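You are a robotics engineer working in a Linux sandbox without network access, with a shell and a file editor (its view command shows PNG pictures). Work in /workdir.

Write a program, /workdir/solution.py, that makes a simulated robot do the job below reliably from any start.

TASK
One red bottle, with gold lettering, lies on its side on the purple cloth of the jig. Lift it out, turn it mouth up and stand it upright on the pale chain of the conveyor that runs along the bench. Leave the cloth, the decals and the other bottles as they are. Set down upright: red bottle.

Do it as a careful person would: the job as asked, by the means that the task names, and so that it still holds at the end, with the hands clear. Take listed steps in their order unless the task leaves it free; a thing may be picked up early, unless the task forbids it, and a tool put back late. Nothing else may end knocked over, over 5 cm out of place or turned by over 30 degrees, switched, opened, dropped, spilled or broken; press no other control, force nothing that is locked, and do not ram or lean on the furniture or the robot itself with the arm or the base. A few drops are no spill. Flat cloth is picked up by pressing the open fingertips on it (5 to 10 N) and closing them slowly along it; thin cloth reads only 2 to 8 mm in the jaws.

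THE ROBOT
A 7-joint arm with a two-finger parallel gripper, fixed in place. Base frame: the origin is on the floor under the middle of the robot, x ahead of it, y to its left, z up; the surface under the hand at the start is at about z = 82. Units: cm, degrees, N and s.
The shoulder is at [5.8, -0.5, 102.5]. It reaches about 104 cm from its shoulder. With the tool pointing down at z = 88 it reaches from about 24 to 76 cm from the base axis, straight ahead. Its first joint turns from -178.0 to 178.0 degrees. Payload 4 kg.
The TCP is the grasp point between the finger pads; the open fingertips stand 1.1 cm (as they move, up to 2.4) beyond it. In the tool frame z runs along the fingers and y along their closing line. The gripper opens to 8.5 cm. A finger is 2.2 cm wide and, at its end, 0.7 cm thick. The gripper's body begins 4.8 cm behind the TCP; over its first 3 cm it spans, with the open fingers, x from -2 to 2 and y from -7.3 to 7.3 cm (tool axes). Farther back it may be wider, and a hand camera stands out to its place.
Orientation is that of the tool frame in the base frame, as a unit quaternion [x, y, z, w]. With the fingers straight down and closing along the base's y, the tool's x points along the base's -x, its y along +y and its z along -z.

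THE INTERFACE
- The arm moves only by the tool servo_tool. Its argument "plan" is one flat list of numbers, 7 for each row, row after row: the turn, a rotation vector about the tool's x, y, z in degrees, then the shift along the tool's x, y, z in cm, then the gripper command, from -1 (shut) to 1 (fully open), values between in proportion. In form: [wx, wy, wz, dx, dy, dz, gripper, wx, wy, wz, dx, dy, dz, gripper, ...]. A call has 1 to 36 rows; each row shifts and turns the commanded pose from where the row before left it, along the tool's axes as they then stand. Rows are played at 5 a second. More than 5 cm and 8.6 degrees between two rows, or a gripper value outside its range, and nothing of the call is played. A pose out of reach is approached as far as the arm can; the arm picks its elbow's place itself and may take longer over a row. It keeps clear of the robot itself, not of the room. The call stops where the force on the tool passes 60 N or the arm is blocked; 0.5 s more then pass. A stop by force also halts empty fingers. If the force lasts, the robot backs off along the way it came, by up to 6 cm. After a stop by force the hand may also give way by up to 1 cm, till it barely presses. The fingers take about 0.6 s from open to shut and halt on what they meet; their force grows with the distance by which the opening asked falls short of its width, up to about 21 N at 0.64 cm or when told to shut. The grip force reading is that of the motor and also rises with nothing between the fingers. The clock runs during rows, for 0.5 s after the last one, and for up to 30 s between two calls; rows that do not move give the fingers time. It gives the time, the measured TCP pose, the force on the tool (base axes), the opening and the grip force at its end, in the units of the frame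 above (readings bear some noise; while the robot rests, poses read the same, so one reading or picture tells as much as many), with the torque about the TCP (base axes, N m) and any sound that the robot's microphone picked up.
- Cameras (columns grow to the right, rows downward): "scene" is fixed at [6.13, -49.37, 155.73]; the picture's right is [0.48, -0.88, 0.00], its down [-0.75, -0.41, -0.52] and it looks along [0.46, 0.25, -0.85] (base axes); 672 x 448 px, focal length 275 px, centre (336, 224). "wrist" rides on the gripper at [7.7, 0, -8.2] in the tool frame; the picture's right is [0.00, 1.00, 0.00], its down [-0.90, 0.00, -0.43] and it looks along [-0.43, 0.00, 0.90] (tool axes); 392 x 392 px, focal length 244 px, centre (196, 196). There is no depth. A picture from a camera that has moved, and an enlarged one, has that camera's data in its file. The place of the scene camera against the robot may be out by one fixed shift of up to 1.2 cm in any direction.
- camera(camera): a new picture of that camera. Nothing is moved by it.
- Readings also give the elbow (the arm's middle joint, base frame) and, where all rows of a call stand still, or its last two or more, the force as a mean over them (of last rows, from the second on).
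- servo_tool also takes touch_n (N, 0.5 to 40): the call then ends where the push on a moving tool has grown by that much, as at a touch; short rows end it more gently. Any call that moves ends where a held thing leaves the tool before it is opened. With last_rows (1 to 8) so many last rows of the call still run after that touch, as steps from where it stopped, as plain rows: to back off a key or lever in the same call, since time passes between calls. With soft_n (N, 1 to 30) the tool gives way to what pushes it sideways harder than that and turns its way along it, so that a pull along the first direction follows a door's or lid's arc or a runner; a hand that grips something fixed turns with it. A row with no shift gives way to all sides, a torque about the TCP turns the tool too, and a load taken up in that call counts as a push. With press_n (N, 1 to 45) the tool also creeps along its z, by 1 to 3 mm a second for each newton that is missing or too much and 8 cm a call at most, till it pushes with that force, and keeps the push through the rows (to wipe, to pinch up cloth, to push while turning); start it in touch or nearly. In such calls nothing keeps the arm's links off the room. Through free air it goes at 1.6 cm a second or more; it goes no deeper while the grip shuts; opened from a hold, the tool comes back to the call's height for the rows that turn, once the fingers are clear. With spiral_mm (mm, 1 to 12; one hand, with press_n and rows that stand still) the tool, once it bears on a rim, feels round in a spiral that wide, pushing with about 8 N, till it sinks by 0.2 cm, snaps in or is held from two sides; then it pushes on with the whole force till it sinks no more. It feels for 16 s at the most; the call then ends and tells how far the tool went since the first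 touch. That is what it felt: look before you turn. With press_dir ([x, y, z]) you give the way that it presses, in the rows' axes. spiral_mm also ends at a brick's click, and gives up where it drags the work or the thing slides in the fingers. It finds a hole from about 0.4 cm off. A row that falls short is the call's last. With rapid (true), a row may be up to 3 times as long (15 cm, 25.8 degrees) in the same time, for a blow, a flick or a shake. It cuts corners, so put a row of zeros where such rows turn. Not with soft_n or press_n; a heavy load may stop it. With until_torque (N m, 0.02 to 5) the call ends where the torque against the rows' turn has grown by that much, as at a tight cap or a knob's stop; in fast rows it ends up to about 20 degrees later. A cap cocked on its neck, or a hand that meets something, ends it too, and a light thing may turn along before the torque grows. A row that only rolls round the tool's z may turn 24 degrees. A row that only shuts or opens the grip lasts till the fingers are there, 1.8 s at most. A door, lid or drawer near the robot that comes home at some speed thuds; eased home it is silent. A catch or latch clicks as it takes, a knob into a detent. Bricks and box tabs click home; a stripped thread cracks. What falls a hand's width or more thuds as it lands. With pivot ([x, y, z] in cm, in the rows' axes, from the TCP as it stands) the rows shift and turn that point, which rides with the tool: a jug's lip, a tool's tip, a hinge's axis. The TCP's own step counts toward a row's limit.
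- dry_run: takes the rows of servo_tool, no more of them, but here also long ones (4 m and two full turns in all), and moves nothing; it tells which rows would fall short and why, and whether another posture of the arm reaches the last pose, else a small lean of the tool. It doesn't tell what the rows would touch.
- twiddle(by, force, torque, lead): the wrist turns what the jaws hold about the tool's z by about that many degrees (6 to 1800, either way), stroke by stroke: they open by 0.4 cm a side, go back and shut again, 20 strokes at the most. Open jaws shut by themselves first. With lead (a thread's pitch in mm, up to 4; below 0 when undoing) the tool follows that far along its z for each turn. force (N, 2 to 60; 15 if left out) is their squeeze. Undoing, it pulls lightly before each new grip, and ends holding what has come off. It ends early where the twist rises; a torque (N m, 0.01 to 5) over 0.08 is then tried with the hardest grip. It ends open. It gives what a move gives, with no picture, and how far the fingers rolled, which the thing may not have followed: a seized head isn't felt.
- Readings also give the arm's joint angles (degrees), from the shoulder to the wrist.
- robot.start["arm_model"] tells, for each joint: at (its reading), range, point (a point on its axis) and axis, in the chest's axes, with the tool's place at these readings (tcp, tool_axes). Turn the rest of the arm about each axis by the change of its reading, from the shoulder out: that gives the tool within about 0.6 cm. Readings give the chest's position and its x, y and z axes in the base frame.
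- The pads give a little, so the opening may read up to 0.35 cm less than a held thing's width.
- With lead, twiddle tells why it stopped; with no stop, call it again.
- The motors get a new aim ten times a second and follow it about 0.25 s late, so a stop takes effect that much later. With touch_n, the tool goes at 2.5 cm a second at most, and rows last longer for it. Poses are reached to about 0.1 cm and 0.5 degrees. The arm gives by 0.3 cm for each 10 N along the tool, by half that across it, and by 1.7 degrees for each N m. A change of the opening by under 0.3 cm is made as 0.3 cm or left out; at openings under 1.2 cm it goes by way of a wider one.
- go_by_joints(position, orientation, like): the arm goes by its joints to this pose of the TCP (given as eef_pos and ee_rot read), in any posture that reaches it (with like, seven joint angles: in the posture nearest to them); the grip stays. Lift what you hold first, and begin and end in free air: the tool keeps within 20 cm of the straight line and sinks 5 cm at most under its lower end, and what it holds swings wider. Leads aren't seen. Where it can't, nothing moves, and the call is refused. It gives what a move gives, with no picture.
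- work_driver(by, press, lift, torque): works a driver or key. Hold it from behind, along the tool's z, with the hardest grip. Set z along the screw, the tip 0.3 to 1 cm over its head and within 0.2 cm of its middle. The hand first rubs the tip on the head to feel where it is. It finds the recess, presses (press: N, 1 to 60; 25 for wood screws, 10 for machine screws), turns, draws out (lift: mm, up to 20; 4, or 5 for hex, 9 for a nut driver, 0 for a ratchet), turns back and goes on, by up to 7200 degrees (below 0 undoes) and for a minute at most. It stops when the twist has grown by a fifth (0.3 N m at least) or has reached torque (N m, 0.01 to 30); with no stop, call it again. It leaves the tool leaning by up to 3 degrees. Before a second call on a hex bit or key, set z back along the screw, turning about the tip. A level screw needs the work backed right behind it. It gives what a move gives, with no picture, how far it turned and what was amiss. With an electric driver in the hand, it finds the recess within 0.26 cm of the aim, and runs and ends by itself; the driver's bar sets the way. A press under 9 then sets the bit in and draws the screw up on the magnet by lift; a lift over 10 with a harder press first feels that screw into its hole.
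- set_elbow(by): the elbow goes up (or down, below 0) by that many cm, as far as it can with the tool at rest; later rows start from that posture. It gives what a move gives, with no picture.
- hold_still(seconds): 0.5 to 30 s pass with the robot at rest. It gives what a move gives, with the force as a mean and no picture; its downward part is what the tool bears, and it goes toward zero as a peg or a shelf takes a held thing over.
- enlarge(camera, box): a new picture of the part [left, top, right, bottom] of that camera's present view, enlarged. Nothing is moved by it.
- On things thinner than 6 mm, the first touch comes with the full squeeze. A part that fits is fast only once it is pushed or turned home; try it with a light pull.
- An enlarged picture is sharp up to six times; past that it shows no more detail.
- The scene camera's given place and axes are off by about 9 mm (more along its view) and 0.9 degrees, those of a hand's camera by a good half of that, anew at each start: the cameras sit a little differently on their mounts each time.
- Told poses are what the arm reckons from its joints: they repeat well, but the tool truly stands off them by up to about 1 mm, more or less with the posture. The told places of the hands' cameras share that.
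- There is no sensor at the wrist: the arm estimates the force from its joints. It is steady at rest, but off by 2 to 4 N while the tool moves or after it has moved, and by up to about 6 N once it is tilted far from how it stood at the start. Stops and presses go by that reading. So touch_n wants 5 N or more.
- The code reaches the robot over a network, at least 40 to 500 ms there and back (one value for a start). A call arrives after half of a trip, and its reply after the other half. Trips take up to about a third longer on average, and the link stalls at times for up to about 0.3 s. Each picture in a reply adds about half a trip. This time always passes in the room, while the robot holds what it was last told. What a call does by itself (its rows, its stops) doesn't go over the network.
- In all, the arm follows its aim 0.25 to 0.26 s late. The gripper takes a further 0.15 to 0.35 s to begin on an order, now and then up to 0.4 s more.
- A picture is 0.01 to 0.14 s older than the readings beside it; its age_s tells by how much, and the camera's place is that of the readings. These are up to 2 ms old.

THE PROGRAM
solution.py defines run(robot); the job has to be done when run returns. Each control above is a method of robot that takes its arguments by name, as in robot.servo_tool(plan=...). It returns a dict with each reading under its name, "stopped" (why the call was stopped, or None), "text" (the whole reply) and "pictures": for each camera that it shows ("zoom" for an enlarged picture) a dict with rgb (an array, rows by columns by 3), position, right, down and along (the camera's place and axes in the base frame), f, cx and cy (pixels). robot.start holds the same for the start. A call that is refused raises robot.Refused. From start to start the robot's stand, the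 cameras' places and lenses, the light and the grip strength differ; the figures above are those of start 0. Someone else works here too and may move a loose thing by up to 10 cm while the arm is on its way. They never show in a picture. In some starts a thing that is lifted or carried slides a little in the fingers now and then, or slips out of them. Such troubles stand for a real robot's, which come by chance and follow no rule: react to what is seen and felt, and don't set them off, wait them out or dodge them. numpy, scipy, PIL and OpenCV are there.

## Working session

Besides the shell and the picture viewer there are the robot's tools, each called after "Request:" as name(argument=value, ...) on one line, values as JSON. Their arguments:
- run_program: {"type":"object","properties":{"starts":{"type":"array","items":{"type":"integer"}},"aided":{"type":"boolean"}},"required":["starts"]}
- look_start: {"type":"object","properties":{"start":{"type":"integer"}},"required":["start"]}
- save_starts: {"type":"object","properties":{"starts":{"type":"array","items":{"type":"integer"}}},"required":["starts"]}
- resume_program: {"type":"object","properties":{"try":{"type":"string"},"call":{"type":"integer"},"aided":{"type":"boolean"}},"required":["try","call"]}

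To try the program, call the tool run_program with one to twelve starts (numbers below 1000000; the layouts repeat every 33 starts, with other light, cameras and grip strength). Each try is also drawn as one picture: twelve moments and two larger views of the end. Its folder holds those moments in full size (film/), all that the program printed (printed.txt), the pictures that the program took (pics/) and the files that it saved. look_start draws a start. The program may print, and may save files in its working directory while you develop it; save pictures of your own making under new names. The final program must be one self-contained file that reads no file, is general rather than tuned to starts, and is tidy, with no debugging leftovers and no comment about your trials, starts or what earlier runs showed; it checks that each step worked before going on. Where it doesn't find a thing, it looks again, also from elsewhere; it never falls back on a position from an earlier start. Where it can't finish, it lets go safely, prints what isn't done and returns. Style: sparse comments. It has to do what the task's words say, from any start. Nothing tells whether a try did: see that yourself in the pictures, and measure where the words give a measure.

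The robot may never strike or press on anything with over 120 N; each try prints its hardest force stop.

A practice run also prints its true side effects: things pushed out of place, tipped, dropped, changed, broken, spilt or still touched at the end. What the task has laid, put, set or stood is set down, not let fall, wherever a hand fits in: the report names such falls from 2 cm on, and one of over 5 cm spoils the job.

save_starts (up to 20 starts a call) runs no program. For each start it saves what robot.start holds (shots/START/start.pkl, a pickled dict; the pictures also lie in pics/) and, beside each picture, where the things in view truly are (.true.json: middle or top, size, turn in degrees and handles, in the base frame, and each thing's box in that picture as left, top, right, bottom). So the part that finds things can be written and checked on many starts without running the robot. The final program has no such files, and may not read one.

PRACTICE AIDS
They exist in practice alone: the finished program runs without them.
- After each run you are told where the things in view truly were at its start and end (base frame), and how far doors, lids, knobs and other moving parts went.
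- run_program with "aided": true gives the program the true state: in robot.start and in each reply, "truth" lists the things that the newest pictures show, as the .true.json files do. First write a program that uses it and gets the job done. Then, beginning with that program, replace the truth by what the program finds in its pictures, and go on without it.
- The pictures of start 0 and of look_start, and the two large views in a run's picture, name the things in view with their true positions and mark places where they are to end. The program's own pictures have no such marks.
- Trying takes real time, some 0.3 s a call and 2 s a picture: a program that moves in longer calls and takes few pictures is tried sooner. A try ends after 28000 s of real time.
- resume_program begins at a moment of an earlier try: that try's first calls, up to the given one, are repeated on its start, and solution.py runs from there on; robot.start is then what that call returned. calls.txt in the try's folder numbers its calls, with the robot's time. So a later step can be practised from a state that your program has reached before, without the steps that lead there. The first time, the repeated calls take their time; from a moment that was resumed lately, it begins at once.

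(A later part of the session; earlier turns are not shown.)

Request:
run_program(starts=[9,17,1], aided=true)

```text
start 9: the program ran to its end; ended at 2 s after 4 calls; force stops 0; side effects: none; picture: runs/003_start9/film.png
truly, at the start (base frame, cm): red bottle with a gold name middle [30.7, -50.7, 88.5], turned -91.0 degrees; conveyor chain middle [78.5, -16.5, 84.4], turned -90.0 degrees; banded red bottle middle [25.3, -19.9, 92.4], turned 88.0 degrees; banded red bottle middle [32.5, -13.3, 92.4], turned 82.0 degrees; purple cloth middle [24.2, -51.3, 84.3], its own corners [[16.8, -43.6, 81.4], [15.2, -57.9, 82.2], [31.3, -59.9, 82.7], [33.3, -44.2, 83.4]], 85% lying open; laser plug middle [50.6, -47.1, 128.5], turned 90.0 degrees; red bottle with a crooked band middle [45.8, -16.9, 92.4], turned -150.0 degrees; square gold decal middle [43.6, -29.3, 82.7], its own corners [[42.7, -27.2, 82.9], [41.4, -30.1, 82.6], [44.4, -31.4, 82.5], [45.7, -28.5, 82.8]], 100% lying open; square gold decal middle [44.1, -27.4, 82.9], its own corners [[43.1, -25.4, 83.3], [42.1, -28.4, 82.7], [45.2, -29.3, 82.6], [46.1, -26.3, 83.1]], 100% lying open; laser cord middle [52.4, -44.9, 139.8]
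truly, at the end (base frame, cm): red bottle with a gold name middle [30.7, -50.7, 88.5], turned -91.0 degrees; conveyor chain middle [78.5, -16.5, 84.4], turned -90.0 degrees; banded red bottle middle [25.3, -19.9, 92.4], turned 88.0 degrees; banded red bottle middle [32.5, -13.3, 92.4], turned 82.0 degrees; purple cloth middle [24.2, -51.3, 84.3], its own corners [[16.8, -43.6, 81.4], [15.2, -57.9, 82.2], [31.3, -59.9, 82.7], [33.3, -44.2, 83.4]], 85% lying open; laser plug middle [50.6, -47.1, 128.5], turned 90.0 degrees; red bottle with a crooked band middle [45.8, -16.9, 92.4], turned -150.0 degrees; square gold decal middle [43.6, -29.3, 82.7], its own corners [[42.7, -27.2, 82.9], [41.4, -30.1, 82.6], [44.4, -31.4, 82.5], [45.7, -28.5, 82.8]], 100% lying open; square gold decal middle [44.1, -27.4, 82.9], its own corners [[43.1, -25.4, 83.3], [42.1, -28.4, 82.7], [45.2, -29.3, 82.6], [46.1, -26.3, 83.1]], 100% lying open; laser cord middle [52.4, -44.9, 139.8]
[np.float64(209.90364654292773), np.float64(183.14618530418883), np.float64(359.90364654292773), np.float64(283.64618530418886)] {'position': array([  5.09,  47.77, 140.76]), 'right': array([-0.9992, -0.04  ,  0.    ]), 'down': array([-0.0173,  0.4333, -0.9011]), 'along': array([ 0.036 , -0.9004, -0.4336]), 'f': 1186.5, 'cx': 569.0, 'cy': 183.7, 'age_s': 0.047, 'rgb': (448, 672, 3)} None
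[np.float64(223.8885131730355), np.float64(206.20274149866225), np.float64(303.8885131730355), np.float64(259.8027414986623)] {'position': array([  5.09,  47.77, 140.76]), 'right': array([-0.9992, -0.04  ,  0.    ]), 'down': array([-0.0173,  0.4333, -0.9011]), 'along': array([ 0.036 , -0.9004, -0.4336]), 'f': 2224.8, 'cx': 949.2, 'cy': 152.6, 'age_s': 0.045, 'rgb': (448, 672, 3)} None
[np.float64(39.16471160620253), np.float64(213.11583967786038), np.float64(219.16471160620253), np.float64(333.7158396778604)] {'position': array([  5.09,  47.77, 140.76]), 'right': array([-0.9992, -0.04  ,  0.    ]), 'down': array([-0.0173,  0.4333, -0.9011]), 'along': array([ 0.036 , -0.9004, -0.4336]), 'f': 988.8, 'cx': 1108.8, 'cy': 41.1, 'age_s': 0.029, 'rgb': (448, 672, 3)} None
[0, np.float64(275.0017342032806), np.float64(142.68681813036045), np.float64(395.6017342032806)] {'position': array([  5.09,  47.77, 140.76]), 'right': array([-0.9992, -0.04  ,  0.    ]), 'down': array([-0.0173,  0.4333, -0.9011]), 'along': array([ 0.036 , -0.9004, -0.4336]), 'f': 988.8, 'cx': 1254.4, 'cy': -190.4, 'age_s': 0.04, 'rgb': (448, 672, 3)} None

start 17: the program ran to its end; ended at 1 s after 4 calls; force stops 0; side effects: none; picture: runs/003_start17/film.png
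truly, at the start (base frame, cm): red bottle with a gold name middle [25.7, -55.7, 88.5], turned -91.0 degrees; conveyor chain middle [73.5, -21.5, 84.4], turned -90.0 degrees; banded red bottle middle [20.3, -24.9, 92.4], turned 88.0 degrees; laser switch middle [33.5, -51.9, 130.3], turned to 25.0 degrees (shut -25.0, open 25.0); banded red bottle middle [27.5, -18.3, 92.4], turned 82.0 degrees; purple cloth middle [19.2, -56.3, 84.3], its own corners [[11.8, -48.6, 81.4], [10.2, -62.9, 82.2], [26.3, -64.9, 82.7], [28.3, -49.2, 83.4]], 85% lying open; red bottle with a crooked band middle [40.8, -21.9, 92.4], turned -150.0 degrees
truly, at the end (base frame, cm): red bottle with a gold name middle [25.7, -55.7, 88.5], turned -91.0 degrees; conveyor chain middle [73.5, -21.5, 84.4], turned -90.0 degrees; banded red bottle middle [20.3, -24.9, 92.4], turned 88.0 degrees; laser switch middle [33.5, -51.9, 130.3], turned to 25.0 degrees (shut -25.0, open 25.0); banded red bottle middle [27.5, -18.3, 92.4], turned 82.0 degrees; purple cloth middle [19.2, -56.3, 84.3], its own corners [[11.8, -48.6, 81.4], [10.2, -62.9, 82.2], [26.3, -64.9, 82.7], [28.3, -49.2, 83.4]], 85% lying open; red bottle with a crooked band middle [40.8, -21.9, 92.4], turned -150.0 degrees
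truly, parts that move: laser switch turns from -25 (shut) to 25 (open) degrees: 25 at the start, 25 to 25 on the way, 25 at the end
[np.float64(299.5508510017698), np.float64(304.5586068516902), np.float64(449.5508510017698), np.float64(405.0586068516902)] {'position': array([ 21.56, -63.74, 139.75]), 'right': array([0.9422, 0.3349, 0.    ]), 'down': array([ 0.2823, -0.7941, -0.5383]), 'along': array([-0.1803,  0.5072, -0.8427]), 'f': 1206.4, 'cx': 167.4, 'cy': -354.9, 'age_s': 0.036, 'rgb': (448, 672, 3)} None
[np.float64(387.31730936600593), np.float64(348.12868373453165), np.float64(467.31730936600593), np.float64(401.72868373453167)] {'position': array([ 21.56, -63.74, 139.75]), 'right': array([0.9422, 0.3349, 0.    ]), 'down': array([ 0.2823, -0.7941, -0.5383]), 'along': array([-0.1803,  0.5072, -0.8427]), 'f': 2284.5, 'cx': -428.4, 'cy': -1040.2, 'age_s': 0.028, 'rgb': (448, 672, 3)} None
[np.float64(545.4777247333252), np.float64(220.77863663715715), 672, np.float64(341.3786366371572)] {'position': array([ 21.56, -63.74, 139.75]), 'right': array([0.9422, 0.3349, 0.    ]), 'down': array([ 0.2823, -0.7941, -0.5383]), 'along': array([-0.1803,  0.5072, -0.8427]), 'f': 1007.0, 'cx': -572.0, 'cy': 14.8, 'age_s': 0.021, 'rgb': (448, 672, 3)} None
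[np.float64(522.551565789077), np.float64(128.41931919246082), 672, np.float64(249.01931919246084)] {'position': array([ 21.56, -63.74, 139.75]), 'right': array([0.9422, 0.3349, 0.    ]), 'down': array([ 0.2823, -0.7941, -0.5383]), 'along': array([-0.1803,  0.5072, -0.8427]), 'f': 1007.0, 'cx': -572.0, 'cy': 355.4, 'age_s': 0.037, 'rgb': (448, 672, 3)} None

start 1: the program ran to its end; ended at 0 s after 4 calls; force stops 0; side effects: none; picture: runs/003_start1/film.png
truly, at the start (base frame, cm): red bottle with a gold name middle [25.7, -60.7, 88.5], turned -91.0 degrees; conveyor chain middle [73.5, -26.5, 84.4], turned -90.0 degrees; banded red bottle middle [20.3, -29.9, 92.4], turned 88.0 degrees; banded red bottle middle [27.5, -23.3, 92.4], turned 82.0 degrees; laser switch middle [33.5, -56.9, 130.3], turned to 25.0 degrees (shut -25.0, open 25.0); purple cloth middle [19.2, -61.3, 84.3], its own corners [[11.8, -53.6, 81.4], [10.2, -67.9, 82.2], [26.3, -69.9, 82.7], [28.3, -54.2, 83.4]], 85% lying open; red bottle with a crooked band middle [40.8, -26.9, 92.4], turned -150.0 degrees; square gold decal middle [38.5, -39.3, 82.7], its own corners [[37.7, -37.2, 82.9], [36.4, -40.1, 82.6], [39.4, -41.4, 82.5], [40.7, -38.5, 82.8]], 100% lying open; square gold decal middle [39.1, -37.4, 82.9], its own corners [[38.1, -35.4, 83.3], [37.1, -38.4, 82.7], [40.2, -39.3, 82.6], [41.1, -36.3, 83.1]], 100% lying open; square gold decal middle [42.3, -39.0, 82.7], its own corners [[40.6, -37.5, 82.9], [40.8, -40.7, 82.6], [44.0, -40.5, 82.6], [43.8, -37.3, 82.9]], 100% lying open; gold name decal middle [43.0, -52.9, 82.5], its own corners [[37.9, -51.8, 82.4], [38.4, -55.3, 82.5], [48.1, -54.0, 82.5], [47.6, -50.4, 82.5]], 100% lying open; clear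 film sheet middle [46.4, -37.7, 83.0], its own corners [[37.2, -31.0, 84.2], [37.2, -44.7, 82.5], [55.0, -43.6, 82.5], [56.2, -31.4, 84.1]], 100% lying open; gold name decal middle [41.1, -60.9, 82.5], its own corners [[36.4, -58.5, 82.5], [36.0, -62.0, 82.9], [45.6, -63.3, 82.6], [46.2, -59.8, 82.5]], 100% lying open; clear film sheet middle [47.2, -40.8, 82.8], its own corners [[38.6, -34.0, 83.6], [37.1, -48.3, 82.5], [56.2, -47.8, 82.5], [56.8, -33.3, 83.7]], 100% lying open; tray liner middle [46.9, -50.6, 82.4], its own corners [[38.0, -41.0, 82.4], [38.0, -59.6, 82.4], [55.5, -60.6, 82.4], [55.9, -41.0, 82.4]], 100% lying open; tray liner middle [46.9, -50.8, 82.4], its own corners [[37.0, -41.0, 82.4], [37.0, -60.0, 82.4], [56.5, -61.0, 82.4], [56.9, -41.0, 82.4]], 100% lying open
truly, at the end (base frame, cm): red bottle with a gold name middle [25.7, -60.7, 88.5], turned -91.0 degrees; conveyor chain middle [73.5, -26.5, 84.4], turned -90.0 degrees; banded red bottle middle [20.3, -29.9, 92.4], turned 88.0 degrees; banded red bottle middle [27.5, -23.3, 92.4], turned 82.0 degrees; laser switch middle [33.5, -56.9, 130.3], turned to 25.0 degrees (shut -25.0, open 25.0); purple cloth middle [19.2, -61.3, 84.3], its own corners [[11.8, -53.6, 81.4], [10.2, -67.9, 82.2], [26.3, -69.9, 82.7], [28.3, -54.2, 83.4]], 85% lying open; red bottle with a crooked band middle [40.8, -26.9, 92.4], turned -150.0 degrees; square gold decal middle [38.5, -39.3, 82.7], its own corners [[37.7, -37.2, 82.9], [36.4, -40.1, 82.6], [39.4, -41.4, 82.5], [40.7, -38.5, 82.8]], 100% lying open; square gold decal middle [39.1, -37.4, 82.9], its own corners [[38.1, -35.4, 83.3], [37.1, -38.4, 82.7], [40.2, -39.3, 82.6], [41.1, -36.3, 83.1]], 100% lying open; square gold decal middle [42.3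, -39.0, 82.7], its own corners [[40.6, -37.5, 82.9], [40.8, -40.7, 82.6], [44.0, -40.5, 82.6], [43.8, -37.3, 82.9]], 100% lying open; gold name decal middle [43.0, -52.9, 82.5], its own corners [[37.9, -51.8, 82.4], [38.4, -55.3, 82.5], [48.1, -54.0, 82.5], [47.6, -50.4, 82.5]], 100% lying open; clear film sheet middle [46.4, -37.7, 83.0], its own corners [[37.2, -31.0, 84.2], [37.2, -44.7, 82.5], [55.0, -43.6, 82.5], [56.2, -31.4, 84.1]], 100% lying open; gold name decal middle [41.1, -60.9, 82.5], its own corners [[36.4, -58.5, 82.5], [36.0, -62.0, 82.9], [45.6, -63.3, 82.6], [46.2, -59.8, 82.5]], 100% lying open; clear film sheet middle [47.2, -40.8, 82.8], its own corners [[38.6, -34.0, 83.6], [37.1, -48.3, 82.5], [56.2, -47.8, 82.5], [56.8, -33.3, 83.7]], 100% lying open; tray liner middle [46.9, -50.6, 82.4], its own corners [[38.0, -41.0, 82.4], [38.0, -59.6, 82.4], [55.5, -60.6, 82.4], [55.9, -41.0, 82.4]], 100% lying open; tray liner middle [46.9, -50.8, 82.4], its own corners [[37.0, -41.0, 82.4], [37.0, -60.0, 82.4], [56.5, -61.0, 82.4], [56.9, -41.0, 82.4]], 100% lying open
truly, parts that move: laser switch turns from -25 (shut) to 25 (open) degrees: 25 at the start, 25 to 25 on the way, 25 at the end
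[np.float64(225.98057820337277), np.float64(248.85612068634015), np.float64(375.9805782033728), np.float64(349.35612068634015)] {'position': array([  6.41, -65.16, 139.81]), 'right': array([-0.11  , -0.9939,  0.    ]), 'down': array([-0.8149,  0.0902, -0.5725]), 'along': array([ 0.569 , -0.063 , -0.8199]), 'f': 1250.2, 'cx': 495.7, 'cy': -106.5, 'age_s': 0.022, 'rgb': (448, 672, 3)} None
[np.float64(259.25739654345244), np.float64(229.94459282517596), np.float64(339.25739654345244), np.float64(283.544592825176)] {'position': array([  6.41, -65.16, 139.81]), 'right': array([-0.11  , -0.9939,  0.    ]), 'down': array([-0.8149,  0.0902, -0.5725]), 'along': array([ 0.569 , -0.063 , -0.8199]), 'f': 2338.4, 'cx': 643.0, 'cy': -41.5, 'age_s': 0.042, 'rgb': (448, 672, 3)} None
[np.float64(93.6892943181771), np.float64(90.32458323940244), np.float64(273.6892943181771), np.float64(210.92458323940247)] {'position': array([  6.41, -65.16, 139.81]), 'right': array([-0.11  , -0.9939,  0.    ]), 'down': array([-0.8149,  0.0902, -0.5725]), 'along': array([ 0.569 , -0.063 , -0.8199]), 'f': 1052.3, 'cx': 907.2, 'cy': 500.3, 'age_s': 0.018, 'rgb': (448, 672, 3)} None
[0, np.float64(97.26837170419742), np.float64(176.97363111463372), np.float64(217.86837170419744)] {'position': array([  6.41, -65.16, 139.81]), 'right': array([-0.11  , -0.9939,  0.    ]), 'down': array([-0.8149,  0.0902, -0.5725]), 'along': array([ 0.569 , -0.063 , -0.8199]), 'f': 1052.3, 'cx': 1254.4, 'cy': 474.1, 'age_s': 0.028, 'rgb': (448, 672, 3)} None
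```

```bash
cd /workdir; ls runs/003_start9 runs/003_start9/pics; cat > mont.py <<'EOF'
import sys
from PIL import Image
out=sys.argv[1]; cols=int(sys.argv[2]); fs=sys.argv[3:]
ims=[Image.open(f).convert('RGB') for f in fs]
w=max(i.width for i in ims); h=max(i.height for i in ims)
W=Image.new('RGB',(w*cols,h*((len(ims)+cols-1)//cols)))
for j,i in enumerate(ims): W.paste(i,((j%cols)*w,(j//cols)*h))
W.save(out)
EOF
python3 mont.py tmp/a.png 2 runs/003_start9/pics/*zoom*.png runs/003_start17/pics/00[12]*zoom*.png; python3 mont.py tmp/b.png 2 runs/003_start1/pics/*zoom*.png runs/003_start17/pics/00[34]*zoom*.png
```

```text
runs/003_start9:
calls.txt
film
film.png
pics
printed.txt
solution.py

runs/003_start9/pics:
000_scene.json
000_scene.png
000_wrist.json
000_wrist.png
001_zoom.json
001_zoom.png
002_zoom.json
002_zoom.png
003_zoom.json
003_zoom.png
004_zoom.json
004_zoom.png
```

View /workdir/tmp/a.png

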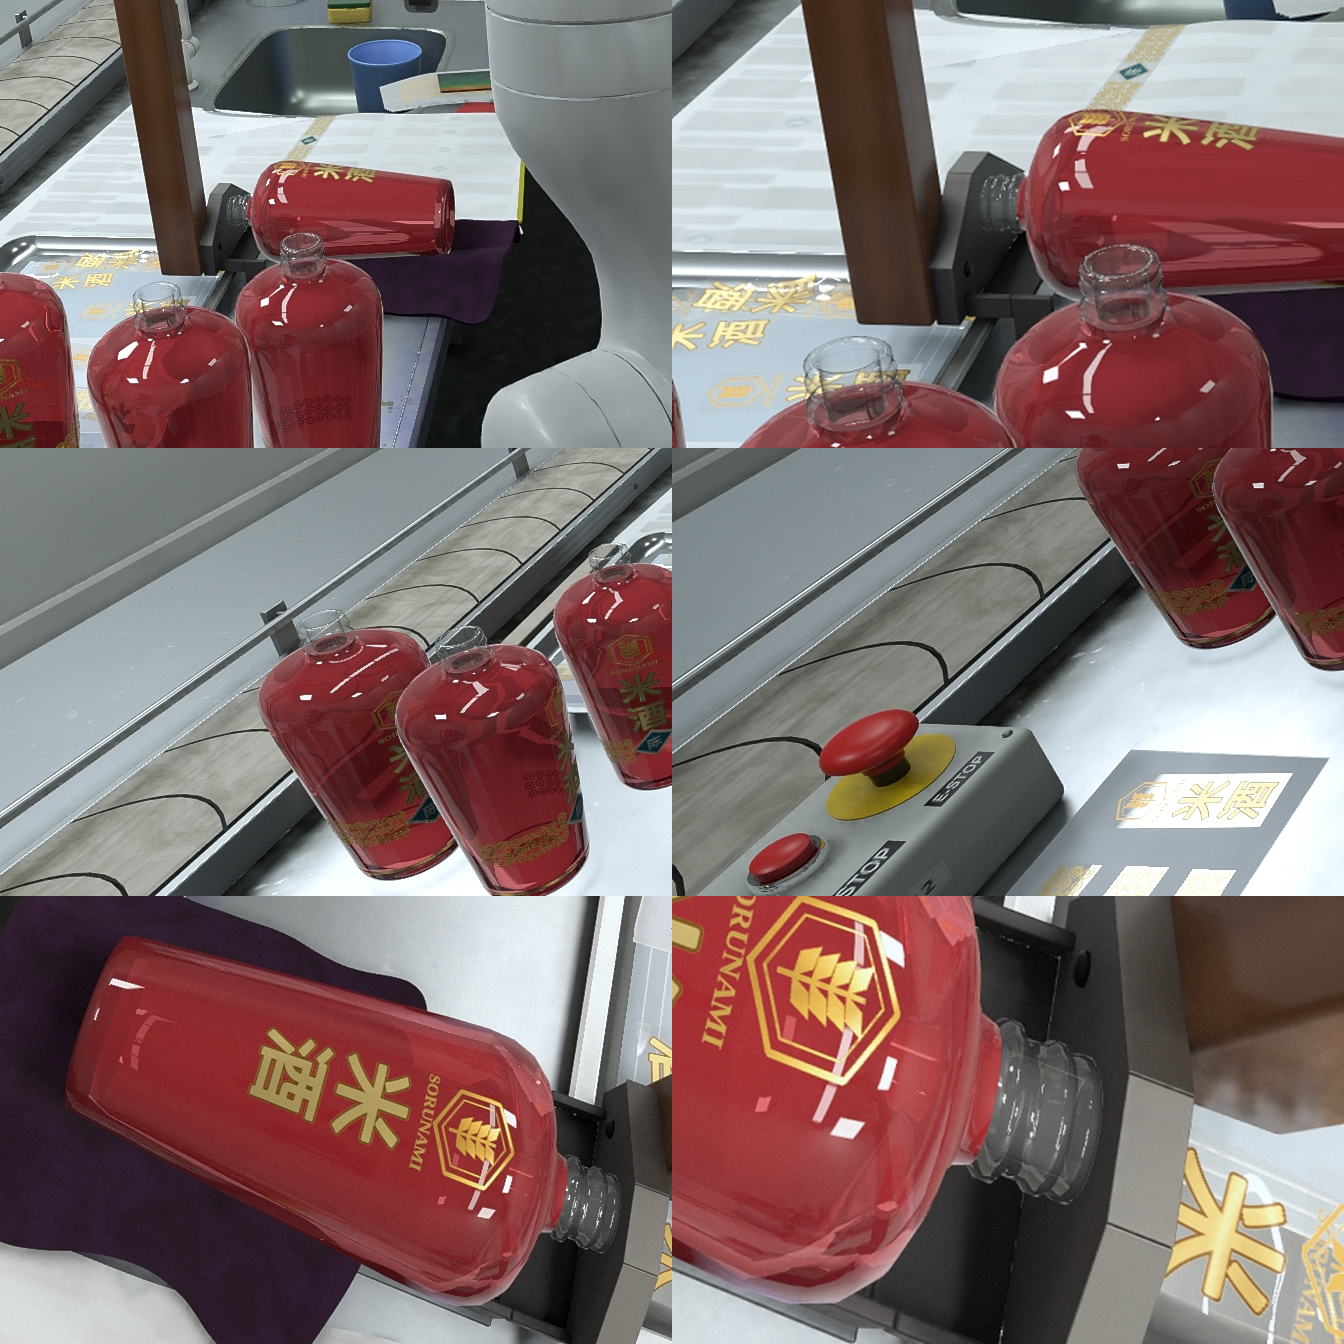

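View /workdir/tmp/b.png

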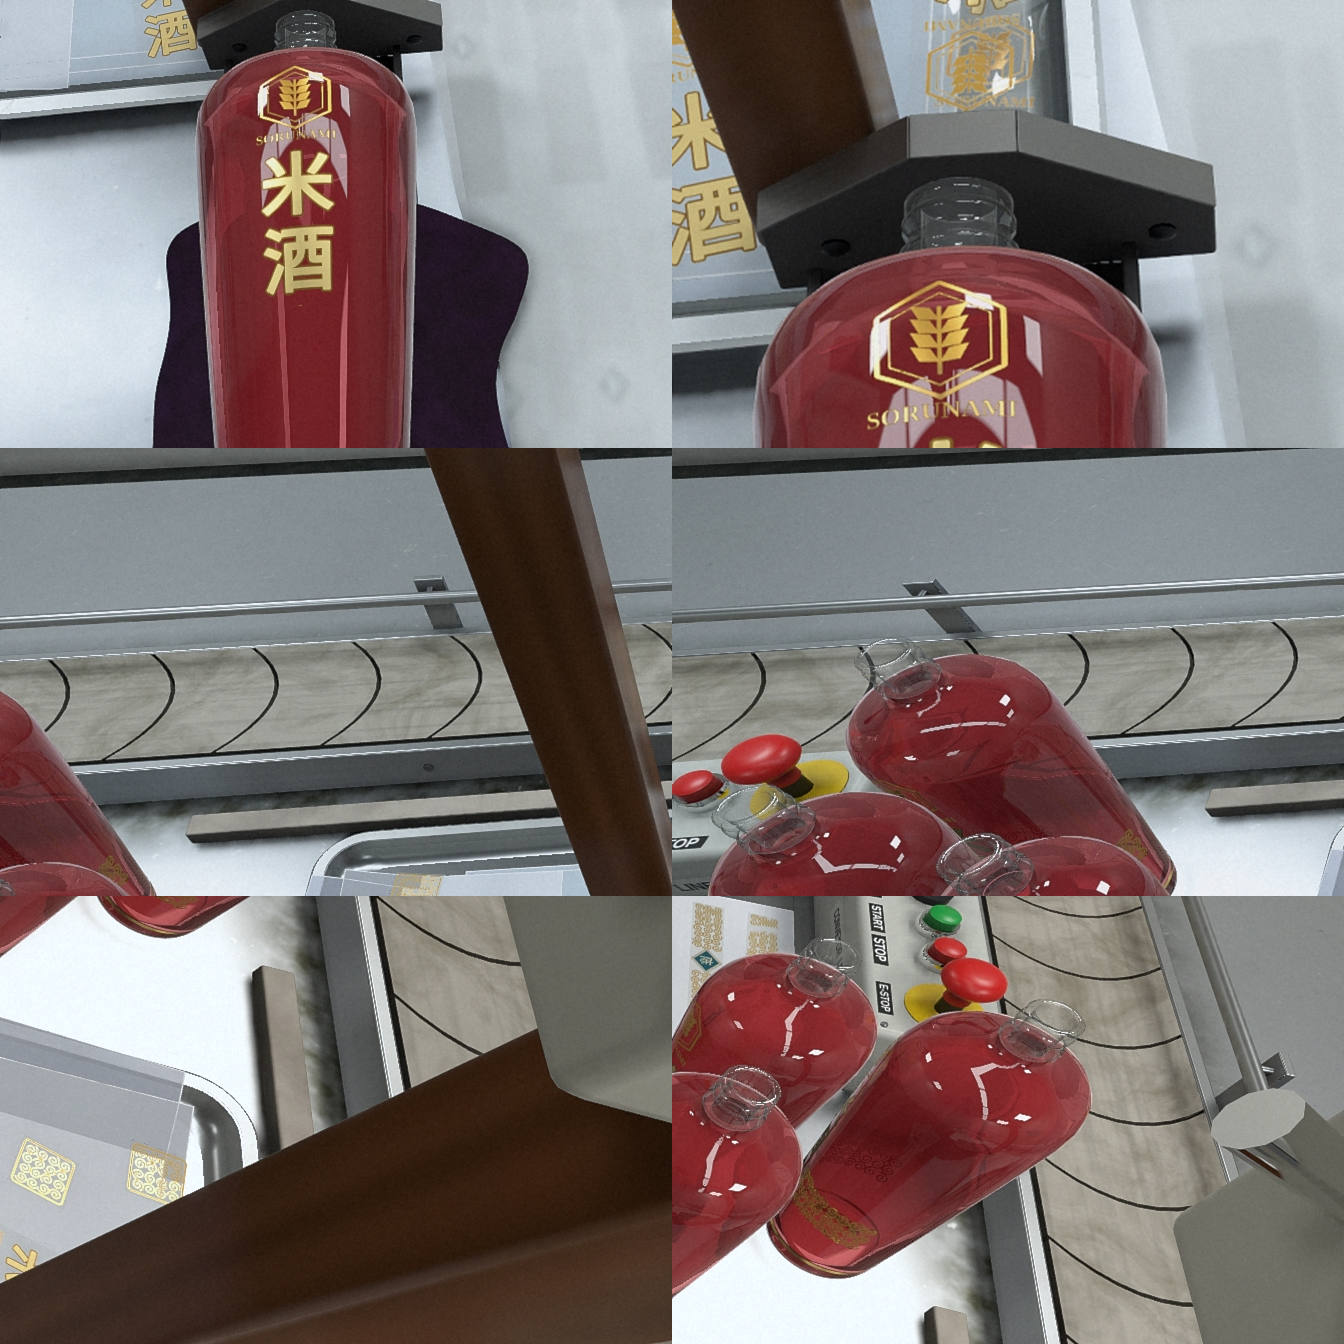

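```bash
cd /workdir; cat > geo.py <<'EOF'
import json, numpy as np
from PIL import Image
def load(f):
    p=json.load(open(f.replace('.png','.json')))
    p={k:(np.array(v) if isinstance(v,list) else v) for k,v in p.items()}
    p['rgb']=np.array(Image.open(f).convert('RGB'))
    return p
def proj(p,X):
    d=np.asarray(X,float)-p['position']; z=d@p['along']
    return np.stack([p['cx']+p['f']*(d@p['right'])/z,p['cy']+p['f']*(d@p['down'])/z],-1)
def ray(p,u,v):
    u=np.asarray(u,float);v=np.asarray(v,float)
    d=((u-p['cx'])/p['f'])[...,None]*p['right']+((v-p['cy'])/p['f'])[...,None]*p['down']+p['along']
    return d/np.linalg.norm(d,axis=-1,keepdims=True)
def onz(p,u,v,z):
    d=ray(p,u,v); return p['position']+d*((z-p['position'][2])/d[...,2])[...,None]
def onax(p,u,v,ax,val):
    d=ray(p,u,v); return p['position']+d*((val-p['position'][ax])/d[...,ax])[...,None]
EOF
python3 -c "
from geo import *
import cv2
np.set_printoptions(precision=2,suppress=True)
p=load('runs/003_start17/pics/001_zoom.png')
im=p['rgb'].astype(float)
m=((im[...,0]>1.6*im[...,1])&(im[...,0]>1.35*im[...,2])&(im[...,0]>50)).astype(np.uint8)
m=cv2.morphologyEx(m,cv2.MORPH_OPEN,np.ones((3,3)))
n,l,st,_=cv2.connectedComponentsWithStats(m)
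k=1+np.argmax(st[1:,4]); c=max(cv2.findContours((l==k).astype(np.uint8),0,1)[0],key=len)[:,0]
d=ray(p,c[:,0]+.5,c[:,1]+.5)
C=np.array([25.7,-55.7,88.5]);a=np.array([np.cos(np.radians(-1)),np.sin(np.radians(-1)),0])
n=np.cross(d,a);n/=np.linalg.norm(n,axis=1)[:,None]
r=n@(C-p['position'])
w=p['position']-C
b=d@a; s=((w@a)-b*(d@w))/(1-b*b)
for h in np.arange(-11,11,1.):
    k=(abs(s-h)<.15)
    if k.any(): print(h+10.4, r[k].max().round(2), r[k].min().round(2), (r[k].max()-r[k].min()).round(2))
"

```

```text
0.40000000000000036 3.67 -3.22 6.89
1.4000000000000004 3.81 -3.36 7.17
2.4000000000000004 3.94 -3.47 7.41
3.4000000000000004 4.06 -3.56 7.62
4.4 4.17 -3.64 7.81
5.4 4.29 -3.73 8.02
6.4 4.39 -3.8 8.19
7.4 4.51 -3.88 8.38
8.4 4.62 -3.95 8.57
9.4 4.72 -4.04 8.76
10.4 4.81 -4.11 8.92
11.4 4.91 -4.18 9.09
12.4 5.0 -4.25 9.26
13.4 5.02 -4.28 9.3
14.4 4.87 -4.3 9.18
15.4 4.91 -4.1 9.01
16.4 4.75 -3.92 8.67
17.4 4.24 -3.29 7.53
18.4 2.12 -1.55 3.66
```

```bash
cd /workdir; python3 -c "
from PIL import Image, ImageDraw
def crop(i,box,s):
    im=Image.open(f'shots/{i}/pics/000_scene.png').crop(box).resize(((box[2]-box[0])*s,(box[3]-box[1])*s),Image.BICUBIC)
    d=ImageDraw.Draw(im)
    for u in range((box[0]+19)//20*20,box[2],20): d.line([((u-box[0])*s,0),((u-box[0])*s,8)],fill='yellow'); d.text(((u-box[0])*s,8),str(u),fill='yellow')
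    for v in range((box[1]+19)//20*20,box[3],20): d.line([(0,(v-box[1])*s),(8,(v-box[1])*s)],fill='yellow'); d.text((8,(v-box[1])*s),str(v),fill='yellow')
    return im
crop(9,(160,0,360,270),4).save('tmp/a.png')
crop(2,(220,0,440,400),3).save('tmp/b.png')
crop(5,(180,0,400,440),3).save('tmp/c.png')
"; python3 mont.py tmp/d.png 2 tmp/b.png tmp/c.png
```

```text
(no output)
```

View /workdir/tmp/a.png

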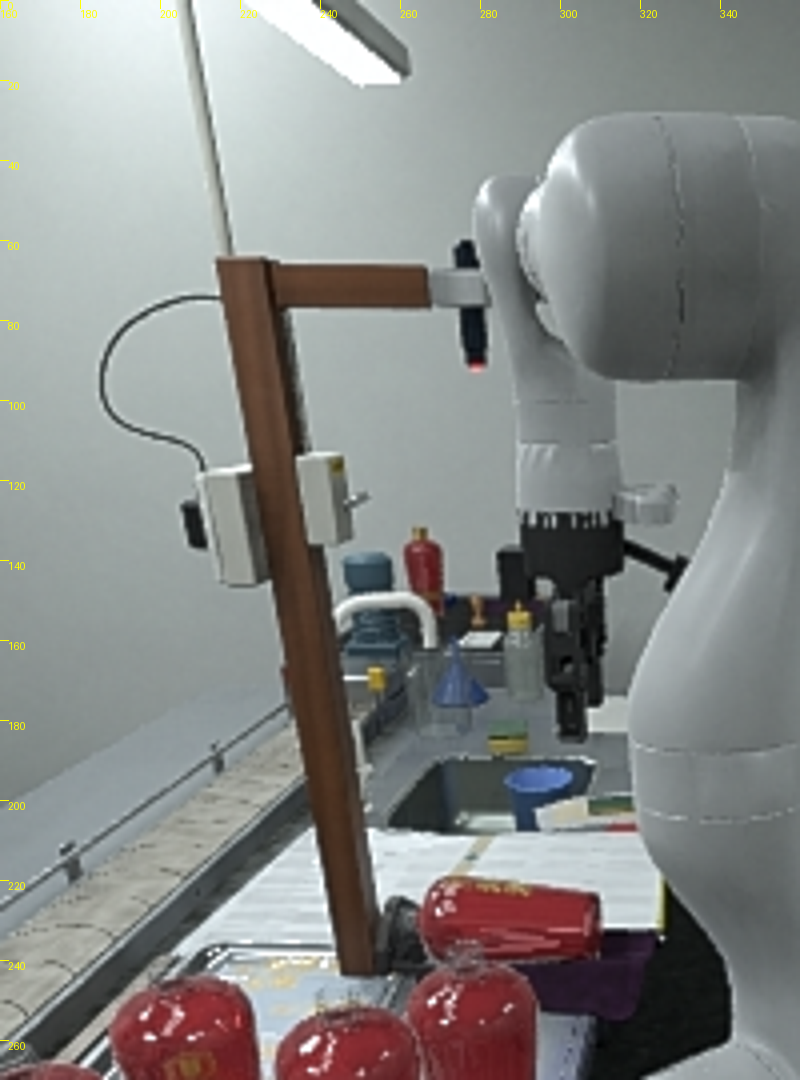

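View /workdir/tmp/d.png

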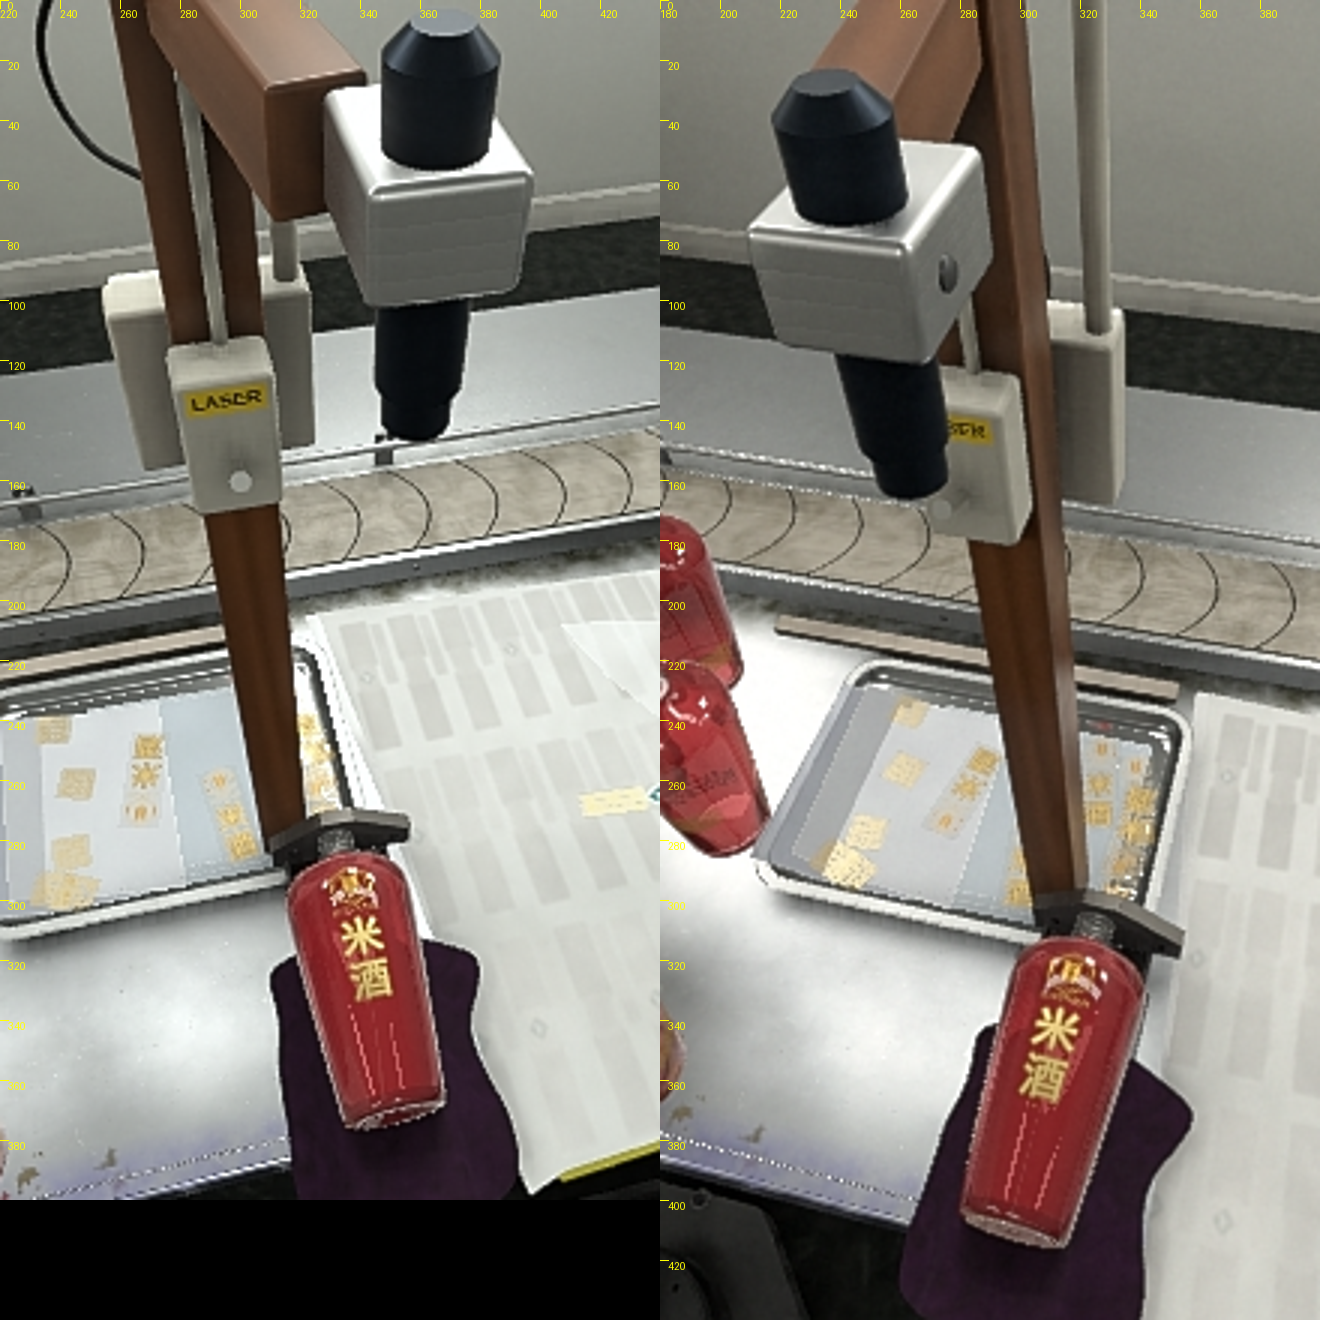

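```bash
cd /workdir; python3 -c "
from geo import *
np.set_printoptions(precision=1,suppress=True)
P={i:load(f'shots/{i}/pics/000_scene.png') for i in range(20)}
off={}
for i in range(20):
    t=json.load(open(f'shots/{i}/pics/000_scene.true.json'))['things']
    off[i]=np.array([x for x in t if x['name']=='conveyor chain'][0]['centre'])-[78.5,-16.5,84.4]
    P[i]['position']=P[i]['position']-off[i]
def tri(obs):
    A=np.zeros((3,3));b=np.zeros(3)
    for i,u,v in obs:
        d=ray(P[i],u,v);M=np.eye(3)-np.outer(d,d);A+=M;b+=M@P[i]['position']
    X=np.linalg.solve(A,b); return X,[ (proj(P[i],X)-[u,v]).round(1) for i,u,v in obs]
print('lens bottom',tri([(9,279,92),(2,358,141),(5,264,160),(0,466,136)]))
print('lens top',tri([(9,276,60),(2,368,8),(5,235,27)]))
print('switch',tri([(9,251.5,124),(2,300,160.5),(5,273,170),(0,425,142)]))
for n,u,v in [('post bot far',245,243),('post bot near',254,243),('post top far',214,64),('post top near',228,65),('arm bottom end',267,77),('arm top',267,67),('box front low',247,136),('box front up',246,113),('back box',210,117),('back box low',216,146),('plug',205,126),('cord',185,97)]:
    print(n,onax(P[9],u,v,1,-45.))
for n,u,v in [('vision',329,126),('vision2',314,121),('vis3',327,130),('cam',331,141),('cam2',328,147),('grip l',290,131),('grip r',315,131),('gl',291,139),('gr',315,139),('gl',296,146),('gr',311,146),('tip',303,185),('wrist top',286,44)]:
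    print(n,onax(P[9],u,v,1,-33.)-[18.04,-33,116.74])
for n,i,u,v in [('post l',2,311,280),('post r',2,321,274),('post l',5,305,300),('post r',5,322,297)]:
    print(n,onax(P[i],u,v,0,43.))
"
```

```text
lens bottom (array([ 27.6, -50.5, 141.3]), [array([1.8, 2.8]), array([-2.6,  3.3]), array([-5.2,  0.2]), array([ 12.3, -13.5])])
lens top (array([ 27.9, -50.6, 150.2]), [array([1.6, 4.1]), array([ -1.2, -15.4]), array([ -4.8, -14.2])])
switch (array([ 36.8, -46.6, 131.7]), [array([2.3, 2.2]), array([-4.6,  2.6]), array([-0.5,  0.6]), array([ 7.3, -8.2])])
post bot far [ 46.1 -45.   86.7]
post bot near [ 42.3 -45.   86.8]
post top far [ 46.2 -45.  149.7]
post top near [ 41.9 -45.  149.5]
arm bottom end [ 30.2 -45.  146.2]
arm top [ 29.9 -45.  148.9]
box front low [ 39.1 -45.  128.7]
box front up [ 38.3 -45.  135.9]
back box [ 50.6 -45.  134.6]
back box low [ 50.4 -45.  125.3]
plug [ 52.9 -45.  131.8]
cord [ 57.6 -45.  140.6]
vision [-7.7 -0.  16.4]
vision2 [-3.4 -0.  17.7]
vis3 [-7.1 -0.  15.3]
cam [-8.2 -0.  12.2]
cam2 [-7.3 -0.  10.5]
grip l [ 3.7 -0.  15. ]
grip r [-3.6 -0.  15. ]
gl [ 3.6 -0.  12.7]
gr [-3.5 -0.  12.8]
gl [ 2.2 -0.  10.7]
gr [-2.3 -0.  10.8]
tip [ 0.8 -0.  -1.3]
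wrist top [ 3.1 -0.  36.2]
post l [ 43.  -46.5  87.9]
post r [ 43. -49.  90.]
post l [ 43.  -45.2  87.7]
post r [ 43.  -49.2  91. ]
```

```bash
cd /workdir; cat > solution.py <<'EOF'
import numpy as np
from scipy.spatial.transform import Rotation as Rot
np.set_printoptions(precision=2, suppress=True)

def tool(heading, pitch):
    """pitch 90: straight down, 0: level; the camera is ahead or on top."""
    return (Rot.from_euler('z', heading, degrees=True) * Rot.from_euler('y', pitch, degrees=True)).as_matrix() @ np.array([[0, 0, 1], [0, -1, 0], [1, 0, 0.]])

class Arm:
    def __init__(s, robot):
        s.r = robot; s.grip = 1.0; s.take(robot.start)
    def take(s, o):
        s.o = o; s.p = np.array(o['eef_pos']); s.R = Rot.from_quat(o['ee_rot']).as_matrix()
        print('t', o['t'], 'p', s.p, 'F', o['force'], 'T', o['wrist_torque'], 'gap', o['finger_gap'], o['grasp_force'], 'q', o['joint angles'], 'el', o['elbow'], o['stopped'], list(o.get('pictures', {})))
        for t in things(o):
            if 'bottle with a gold' in t['name']: print('    TRUE', t)
        return o
    def go(s, way, step=3.0, turn=6.0, **kw):
        rows = []; p, R = s.p, s.R
        for P, Q in way:
            P = np.array(P, float)
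            w = Rot.from_matrix(R.T @ Q).as_rotvec(degrees=True)
            n = int(max(1, np.ceil(np.linalg.norm(P - p) / step), np.ceil(np.linalg.norm(w) / turn)))
            d = (P - p) / n
            for i in range(n):
                rows.append([*(w / n), *(R.T @ d), s.grip])
                R = R @ Rot.from_rotvec(w / n, degrees=True).as_matrix()
            p = P
        for i in range(0, len(rows), 36):
            o = s.take(s.r.servo_tool(plan=[float(x) for r in rows[i:i + 36] for x in r], **kw))
            if o['stopped']: break
        print('   err', s.p - P, Rot.from_matrix(s.R.T @ Q).as_rotvec(degrees=True))
        return o
    def jaws(s, g, n=4):
        s.grip = g
        return s.take(s.r.servo_tool(plan=[0, 0, 0, 0, 0, 0, g] * n))

def things(o):
    tr = o.get('truth') or []
    return tr['things'] if isinstance(tr, dict) else tr

def run(robot):
    a = Arm(robot)
    b = [t for t in things(robot.start) if 'bottle with a gold' in t['name']][0]
    c = np.array(b['centre']); off = c - [30.7, -50.7, 88.5]
    a.go([(np.array([22, -30, 116]) + off, a.R)])
    a.go([(a.p, tool(-90, 90)), (a.p, tool(-10, 90))], turn=8)
    print(a.o['text'])
    a.go([(np.array([42, -30, 118]) + off, tool(0, 50))])
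    a.go([(np.array([60, -30, 112]) + off, tool(0, 30))])
    a.go([(np.array([42, -30, 118]) + off, tool(0, 50)), (np.array([18, -32, 116]) + off, tool(0, 70))])
    a.go([(np.array([15, -50.6, 104]) + off, tool(-1, 70))])
    a.go([(np.array([17, -50.6, 100]) + off, tool(-1, 80))])
    g = c + [-10.4 + 3.0, 0.13, 0]
    a.go([(g + [0, 0, 8], tool(-1, 90))])
    a.go([(g + [0, 0, -0.5], tool(-1, 90))], step=0.5, touch_n=8)
    a.jaws(-1)
    a.take(robot.hold_still(seconds=1))
    a.go([(a.p + [-0.3, 0, 1.5], a.R)], step=0.5)
    a.take(robot.hold_still(seconds=1))
    a.go([(a.p + [-0.5, 0, 4], a.R)], step=0.7)
    a.take(robot.hold_still(seconds=2))
    a.take(robot.hold_still(seconds=5))
    a.go([(a.p + [0, 0, 0.5], a.R)], step=0.7)
EOF
```

```text
(no output)
```

Request:
run_program(starts=[9], aided=true)

```text
start 9: the program ran to its end; ended at 46 s after 17 calls; force stops 0; side effects: work bottle is still touched; picture: runs/004_start9/film.png
truly, at the start (base frame, cm): red bottle with a gold name middle [30.7, -50.7, 88.5], turned -91.0 degrees; conveyor chain middle [78.5, -16.5, 84.4], turned -90.0 degrees; banded red bottle middle [25.3, -19.9, 92.4], turned 88.0 degrees; banded red bottle middle [32.5, -13.3, 92.4], turned 82.0 degrees; purple cloth middle [24.2, -51.3, 84.3], its own corners [[16.8, -43.6, 81.4], [15.2, -57.9, 82.2], [31.3, -59.9, 82.7], [33.3, -44.2, 83.4]], 85% lying open; laser plug middle [50.6, -47.1, 128.5], turned 90.0 degrees; red bottle with a crooked band middle [45.8, -16.9, 92.4], turned -150.0 degrees; square gold decal middle [43.6, -29.3, 82.7], its own corners [[42.7, -27.2, 82.9], [41.4, -30.1, 82.6], [44.4, -31.4, 82.5], [45.7, -28.5, 82.8]], 100% lying open; square gold decal middle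 [44.1, -27.4, 82.9], its own corners [[43.1, -25.4, 83.3], [42.1, -28.4, 82.7], [45.2, -29.3, 82.6], [46.1, -26.3, 83.1]], 100% lying open; laser cord middle [52.4, -44.9, 139.8]
truly, at the end (base frame, cm): red bottle with a gold name middle [29.4, -50.6, 91.5], turned -91.0 degrees; conveyor chain middle [78.5, -16.5, 84.4], turned -90.0 degrees; purple cloth middle [24.1, -51.3, 84.2], its own corners [[16.7, -43.5, 81.4], [15.1, -57.9, 82.1], [31.0, -60.0, 82.5], [33.2, -44.5, 82.5]], 85% lying open; yellow backing board middle [25.5, -71.6, 82.3], turned -90.0 degrees; gold name decal middle [48.0, -42.9, 82.5], its own corners [[42.9, -41.8, 82.4], [43.4, -45.3, 82.5], [53.1, -44.0, 82.5], [52.6, -40.4, 82.5]], 100% lying open; banded red bottle middle [25.3, -19.9, 92.4], turned 88.0 degrees; gold name decal middle [52.4, -50.9, 82.6], its own corners [[57.2, -53.0, 82.8], [57.4, -49.4, 82.6], [47.6, -48.8, 82.5], [47.4, -52.4, 82.7]], 100% lying open; used release sheet middle [41.6, -73.4, 82.2], its own corners [[14.3, -59.1, 82.2], [19.6, -89.9, 82.3], [66.9, -92.1, 82.0], [69.0, -54.9, 82.0]], 100% lying open; tray liner middle [52.5, -40.4, 82.5], its own corners [[43.9, -31.0, 82.5], [43.8, -49.2, 82.5], [61.0, -50.3, 82.4], [61.4, -31.1, 82.4]], 100% lying open; steel decal tray middle [52.6, -37.9, 82.9], turned -90.0 degrees; gold name decal middle [56.6, -47.1, 82.5], its own corners [[51.4, -46.2, 82.5], [52.1, -49.8, 82.5], [61.7, -48.0, 82.7], [61.1, -44.5, 82.5]], 100% lying open; clear film sheet middle [52.2, -30.8, 82.8], its own corners [[43.6, -23.9, 83.6], [42.1, -38.2, 82.5], [61.2, -37.8, 82.5], [61.8, -23.3, 83.7]], 100% lying open; clear film sheet middle [51.4, -27.7, 83.0], its own corners [[42.2, -21.0, 84.2], [42.2, -34.7, 82.5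], [60.1, -33.6, 82.5], [61.2, -21.4, 84.1]], 100% lying open; banded red bottle middle [32.5, -13.3, 92.4], turned 82.0 degrees; red bottle with a crooked band middle [45.8, -16.9, 92.4], turned -150.0 degrees
, 9.7, 20.8], 'yaw': -91.0, 'tilt': 90, 'foot_top_z': [83.6, 93.4]}
t 30.5 p [ 23.37 -50.55  88.18] F [-0.6, -3.0, 1.1] T [0.04, -0.03, -0.07] gap 7.72 34.6 q [-57.3, 39.9, 24.4, 82.9, -18.1, 60.7, 84.3] el [20.2, -23.19, 134.6] None []
    TRUE {'name': 'red bottle with a gold name', 'centre': [30.8, -50.7, 88.5], 'size': [9.7, 9.7, 20.8], 'yaw': -91.0, 'tilt': 90, 'foot_top_z': [83.6, 93.4]}
t 32.2 p [ 23.09 -50.52  89.75] F [0.4, -2.4, -3.3] T [0.06, 0.03, -0.2] gap 7.72 34.6 q [-57.3, 38.7, 24.7, 82.0, -17.5, 62.8, 84.0] el [19.78, -22.71, 135.1] None []
    TRUE {'name': 'red bottle with a gold name', 'centre': [30.4, -50.7, 89.1], 'size': [9.7, 9.7, 20.8], 'yaw': -91.0, 'tilt': 99, 'foot_top_z': [82.7, 95.4]}
   err [0.02 0.03 0.07] [0. 0. 0.]
t 34.1 p [ 23.09 -50.51  89.72] F [-0.6, -2.7, -2.1] T [0.05, -0.02, -0.23] gap 7.72 35.0 q [-57.4, 38.7, 24.6, 82.0, -17.6, 62.7, 84.0] el [19.78, -22.71, 135.1] None []
    TRUE {'name': 'red bottle with a gold name', 'centre': [30.4, -50.7, 89.1], 'size': [9.7, 9.7, 20.8], 'yaw': -91.0, 'tilt': 98, 'foot_top_z': [82.7, 95.4]}
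t 36.2 p [ 22.61 -50.51  93.54] F [1.0, -0.6, -6.0] T [-0.01, 0.45, -0.07] gap 7.68 34.9 q [-56.5, 36.5, 27.0, 78.8, -16.7, 68.6, 83.8] el [19.51, -21.4, 136.1] None []
    TRUE {'name': 'red bottle with a gold name', 'centre': [29.4, -50.6, 91.0], 'size': [9.7, 9.7, 20.8], 'yaw': -91.0, 'tilt': 117, 'foot_top_z': [82.0, 100.0]}
   err [ 0.02  0.   -0.18] [0.01 0.57 0.12]
t 39.1 p [ 22.62 -50.53  93.53] F [1.0, -0.5, -6.2] T [0.0, 0.46, -0.06] gap 7.68 34.3 q [-56.5, 36.5, 26.9, 78.7, -16.7, 68.6, 83.9] el [19.51, -21.4, 136.1] None []
    TRUE {'name': 'red bottle with a gold name', 'centre': [29.4, -50.7, 91.0], 'size': [9.7, 9.7, 20.8], 'yaw': -91.0, 'tilt': 117, 'foot_top_z': [81.9, 100.0]}
t 45.0 p [ 22.62 -50.53  93.53] F [0.9, -0.6, -6.2] T [0.01, 0.44, -0.09] gap 7.68 33.9 q [-56.5, 36.5, 26.9, 78.7, -16.7, 68.6, 83.9] el [19.51, -21.4, 136.1] None []
    TRUE {'name': 'red bottle with a gold name', 'centre': [29.4, -50.7, 91.0], 'size': [9.7, 9.7, 20.8], 'yaw': -91.0, 'tilt': 117, 'foot_top_z': [81.9, 100.0]}
t 46.2 p [ 22.62 -50.51  94.09] F [0.6, -0.7, -6.1] T [0.14, 0.42, -0.05] gap 7.68 34.5 q [-56.6, 36.2, 26.9, 78.3, -16.7, 69.3, 83.9] el [19.31, -21.29, 136.3] None []
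    TRUE {'name': 'red bottle with a gold name', 'centre': [29.4, -50.6, 91.5], 'size': [9.7, 9.7, 20.8], 'yaw': -91.0, 'tilt': 117, 'foot_top_z': [82.5, 100.5]}
   err [0.   0.02 0.06] [-0.   -0.23  0.11]
```

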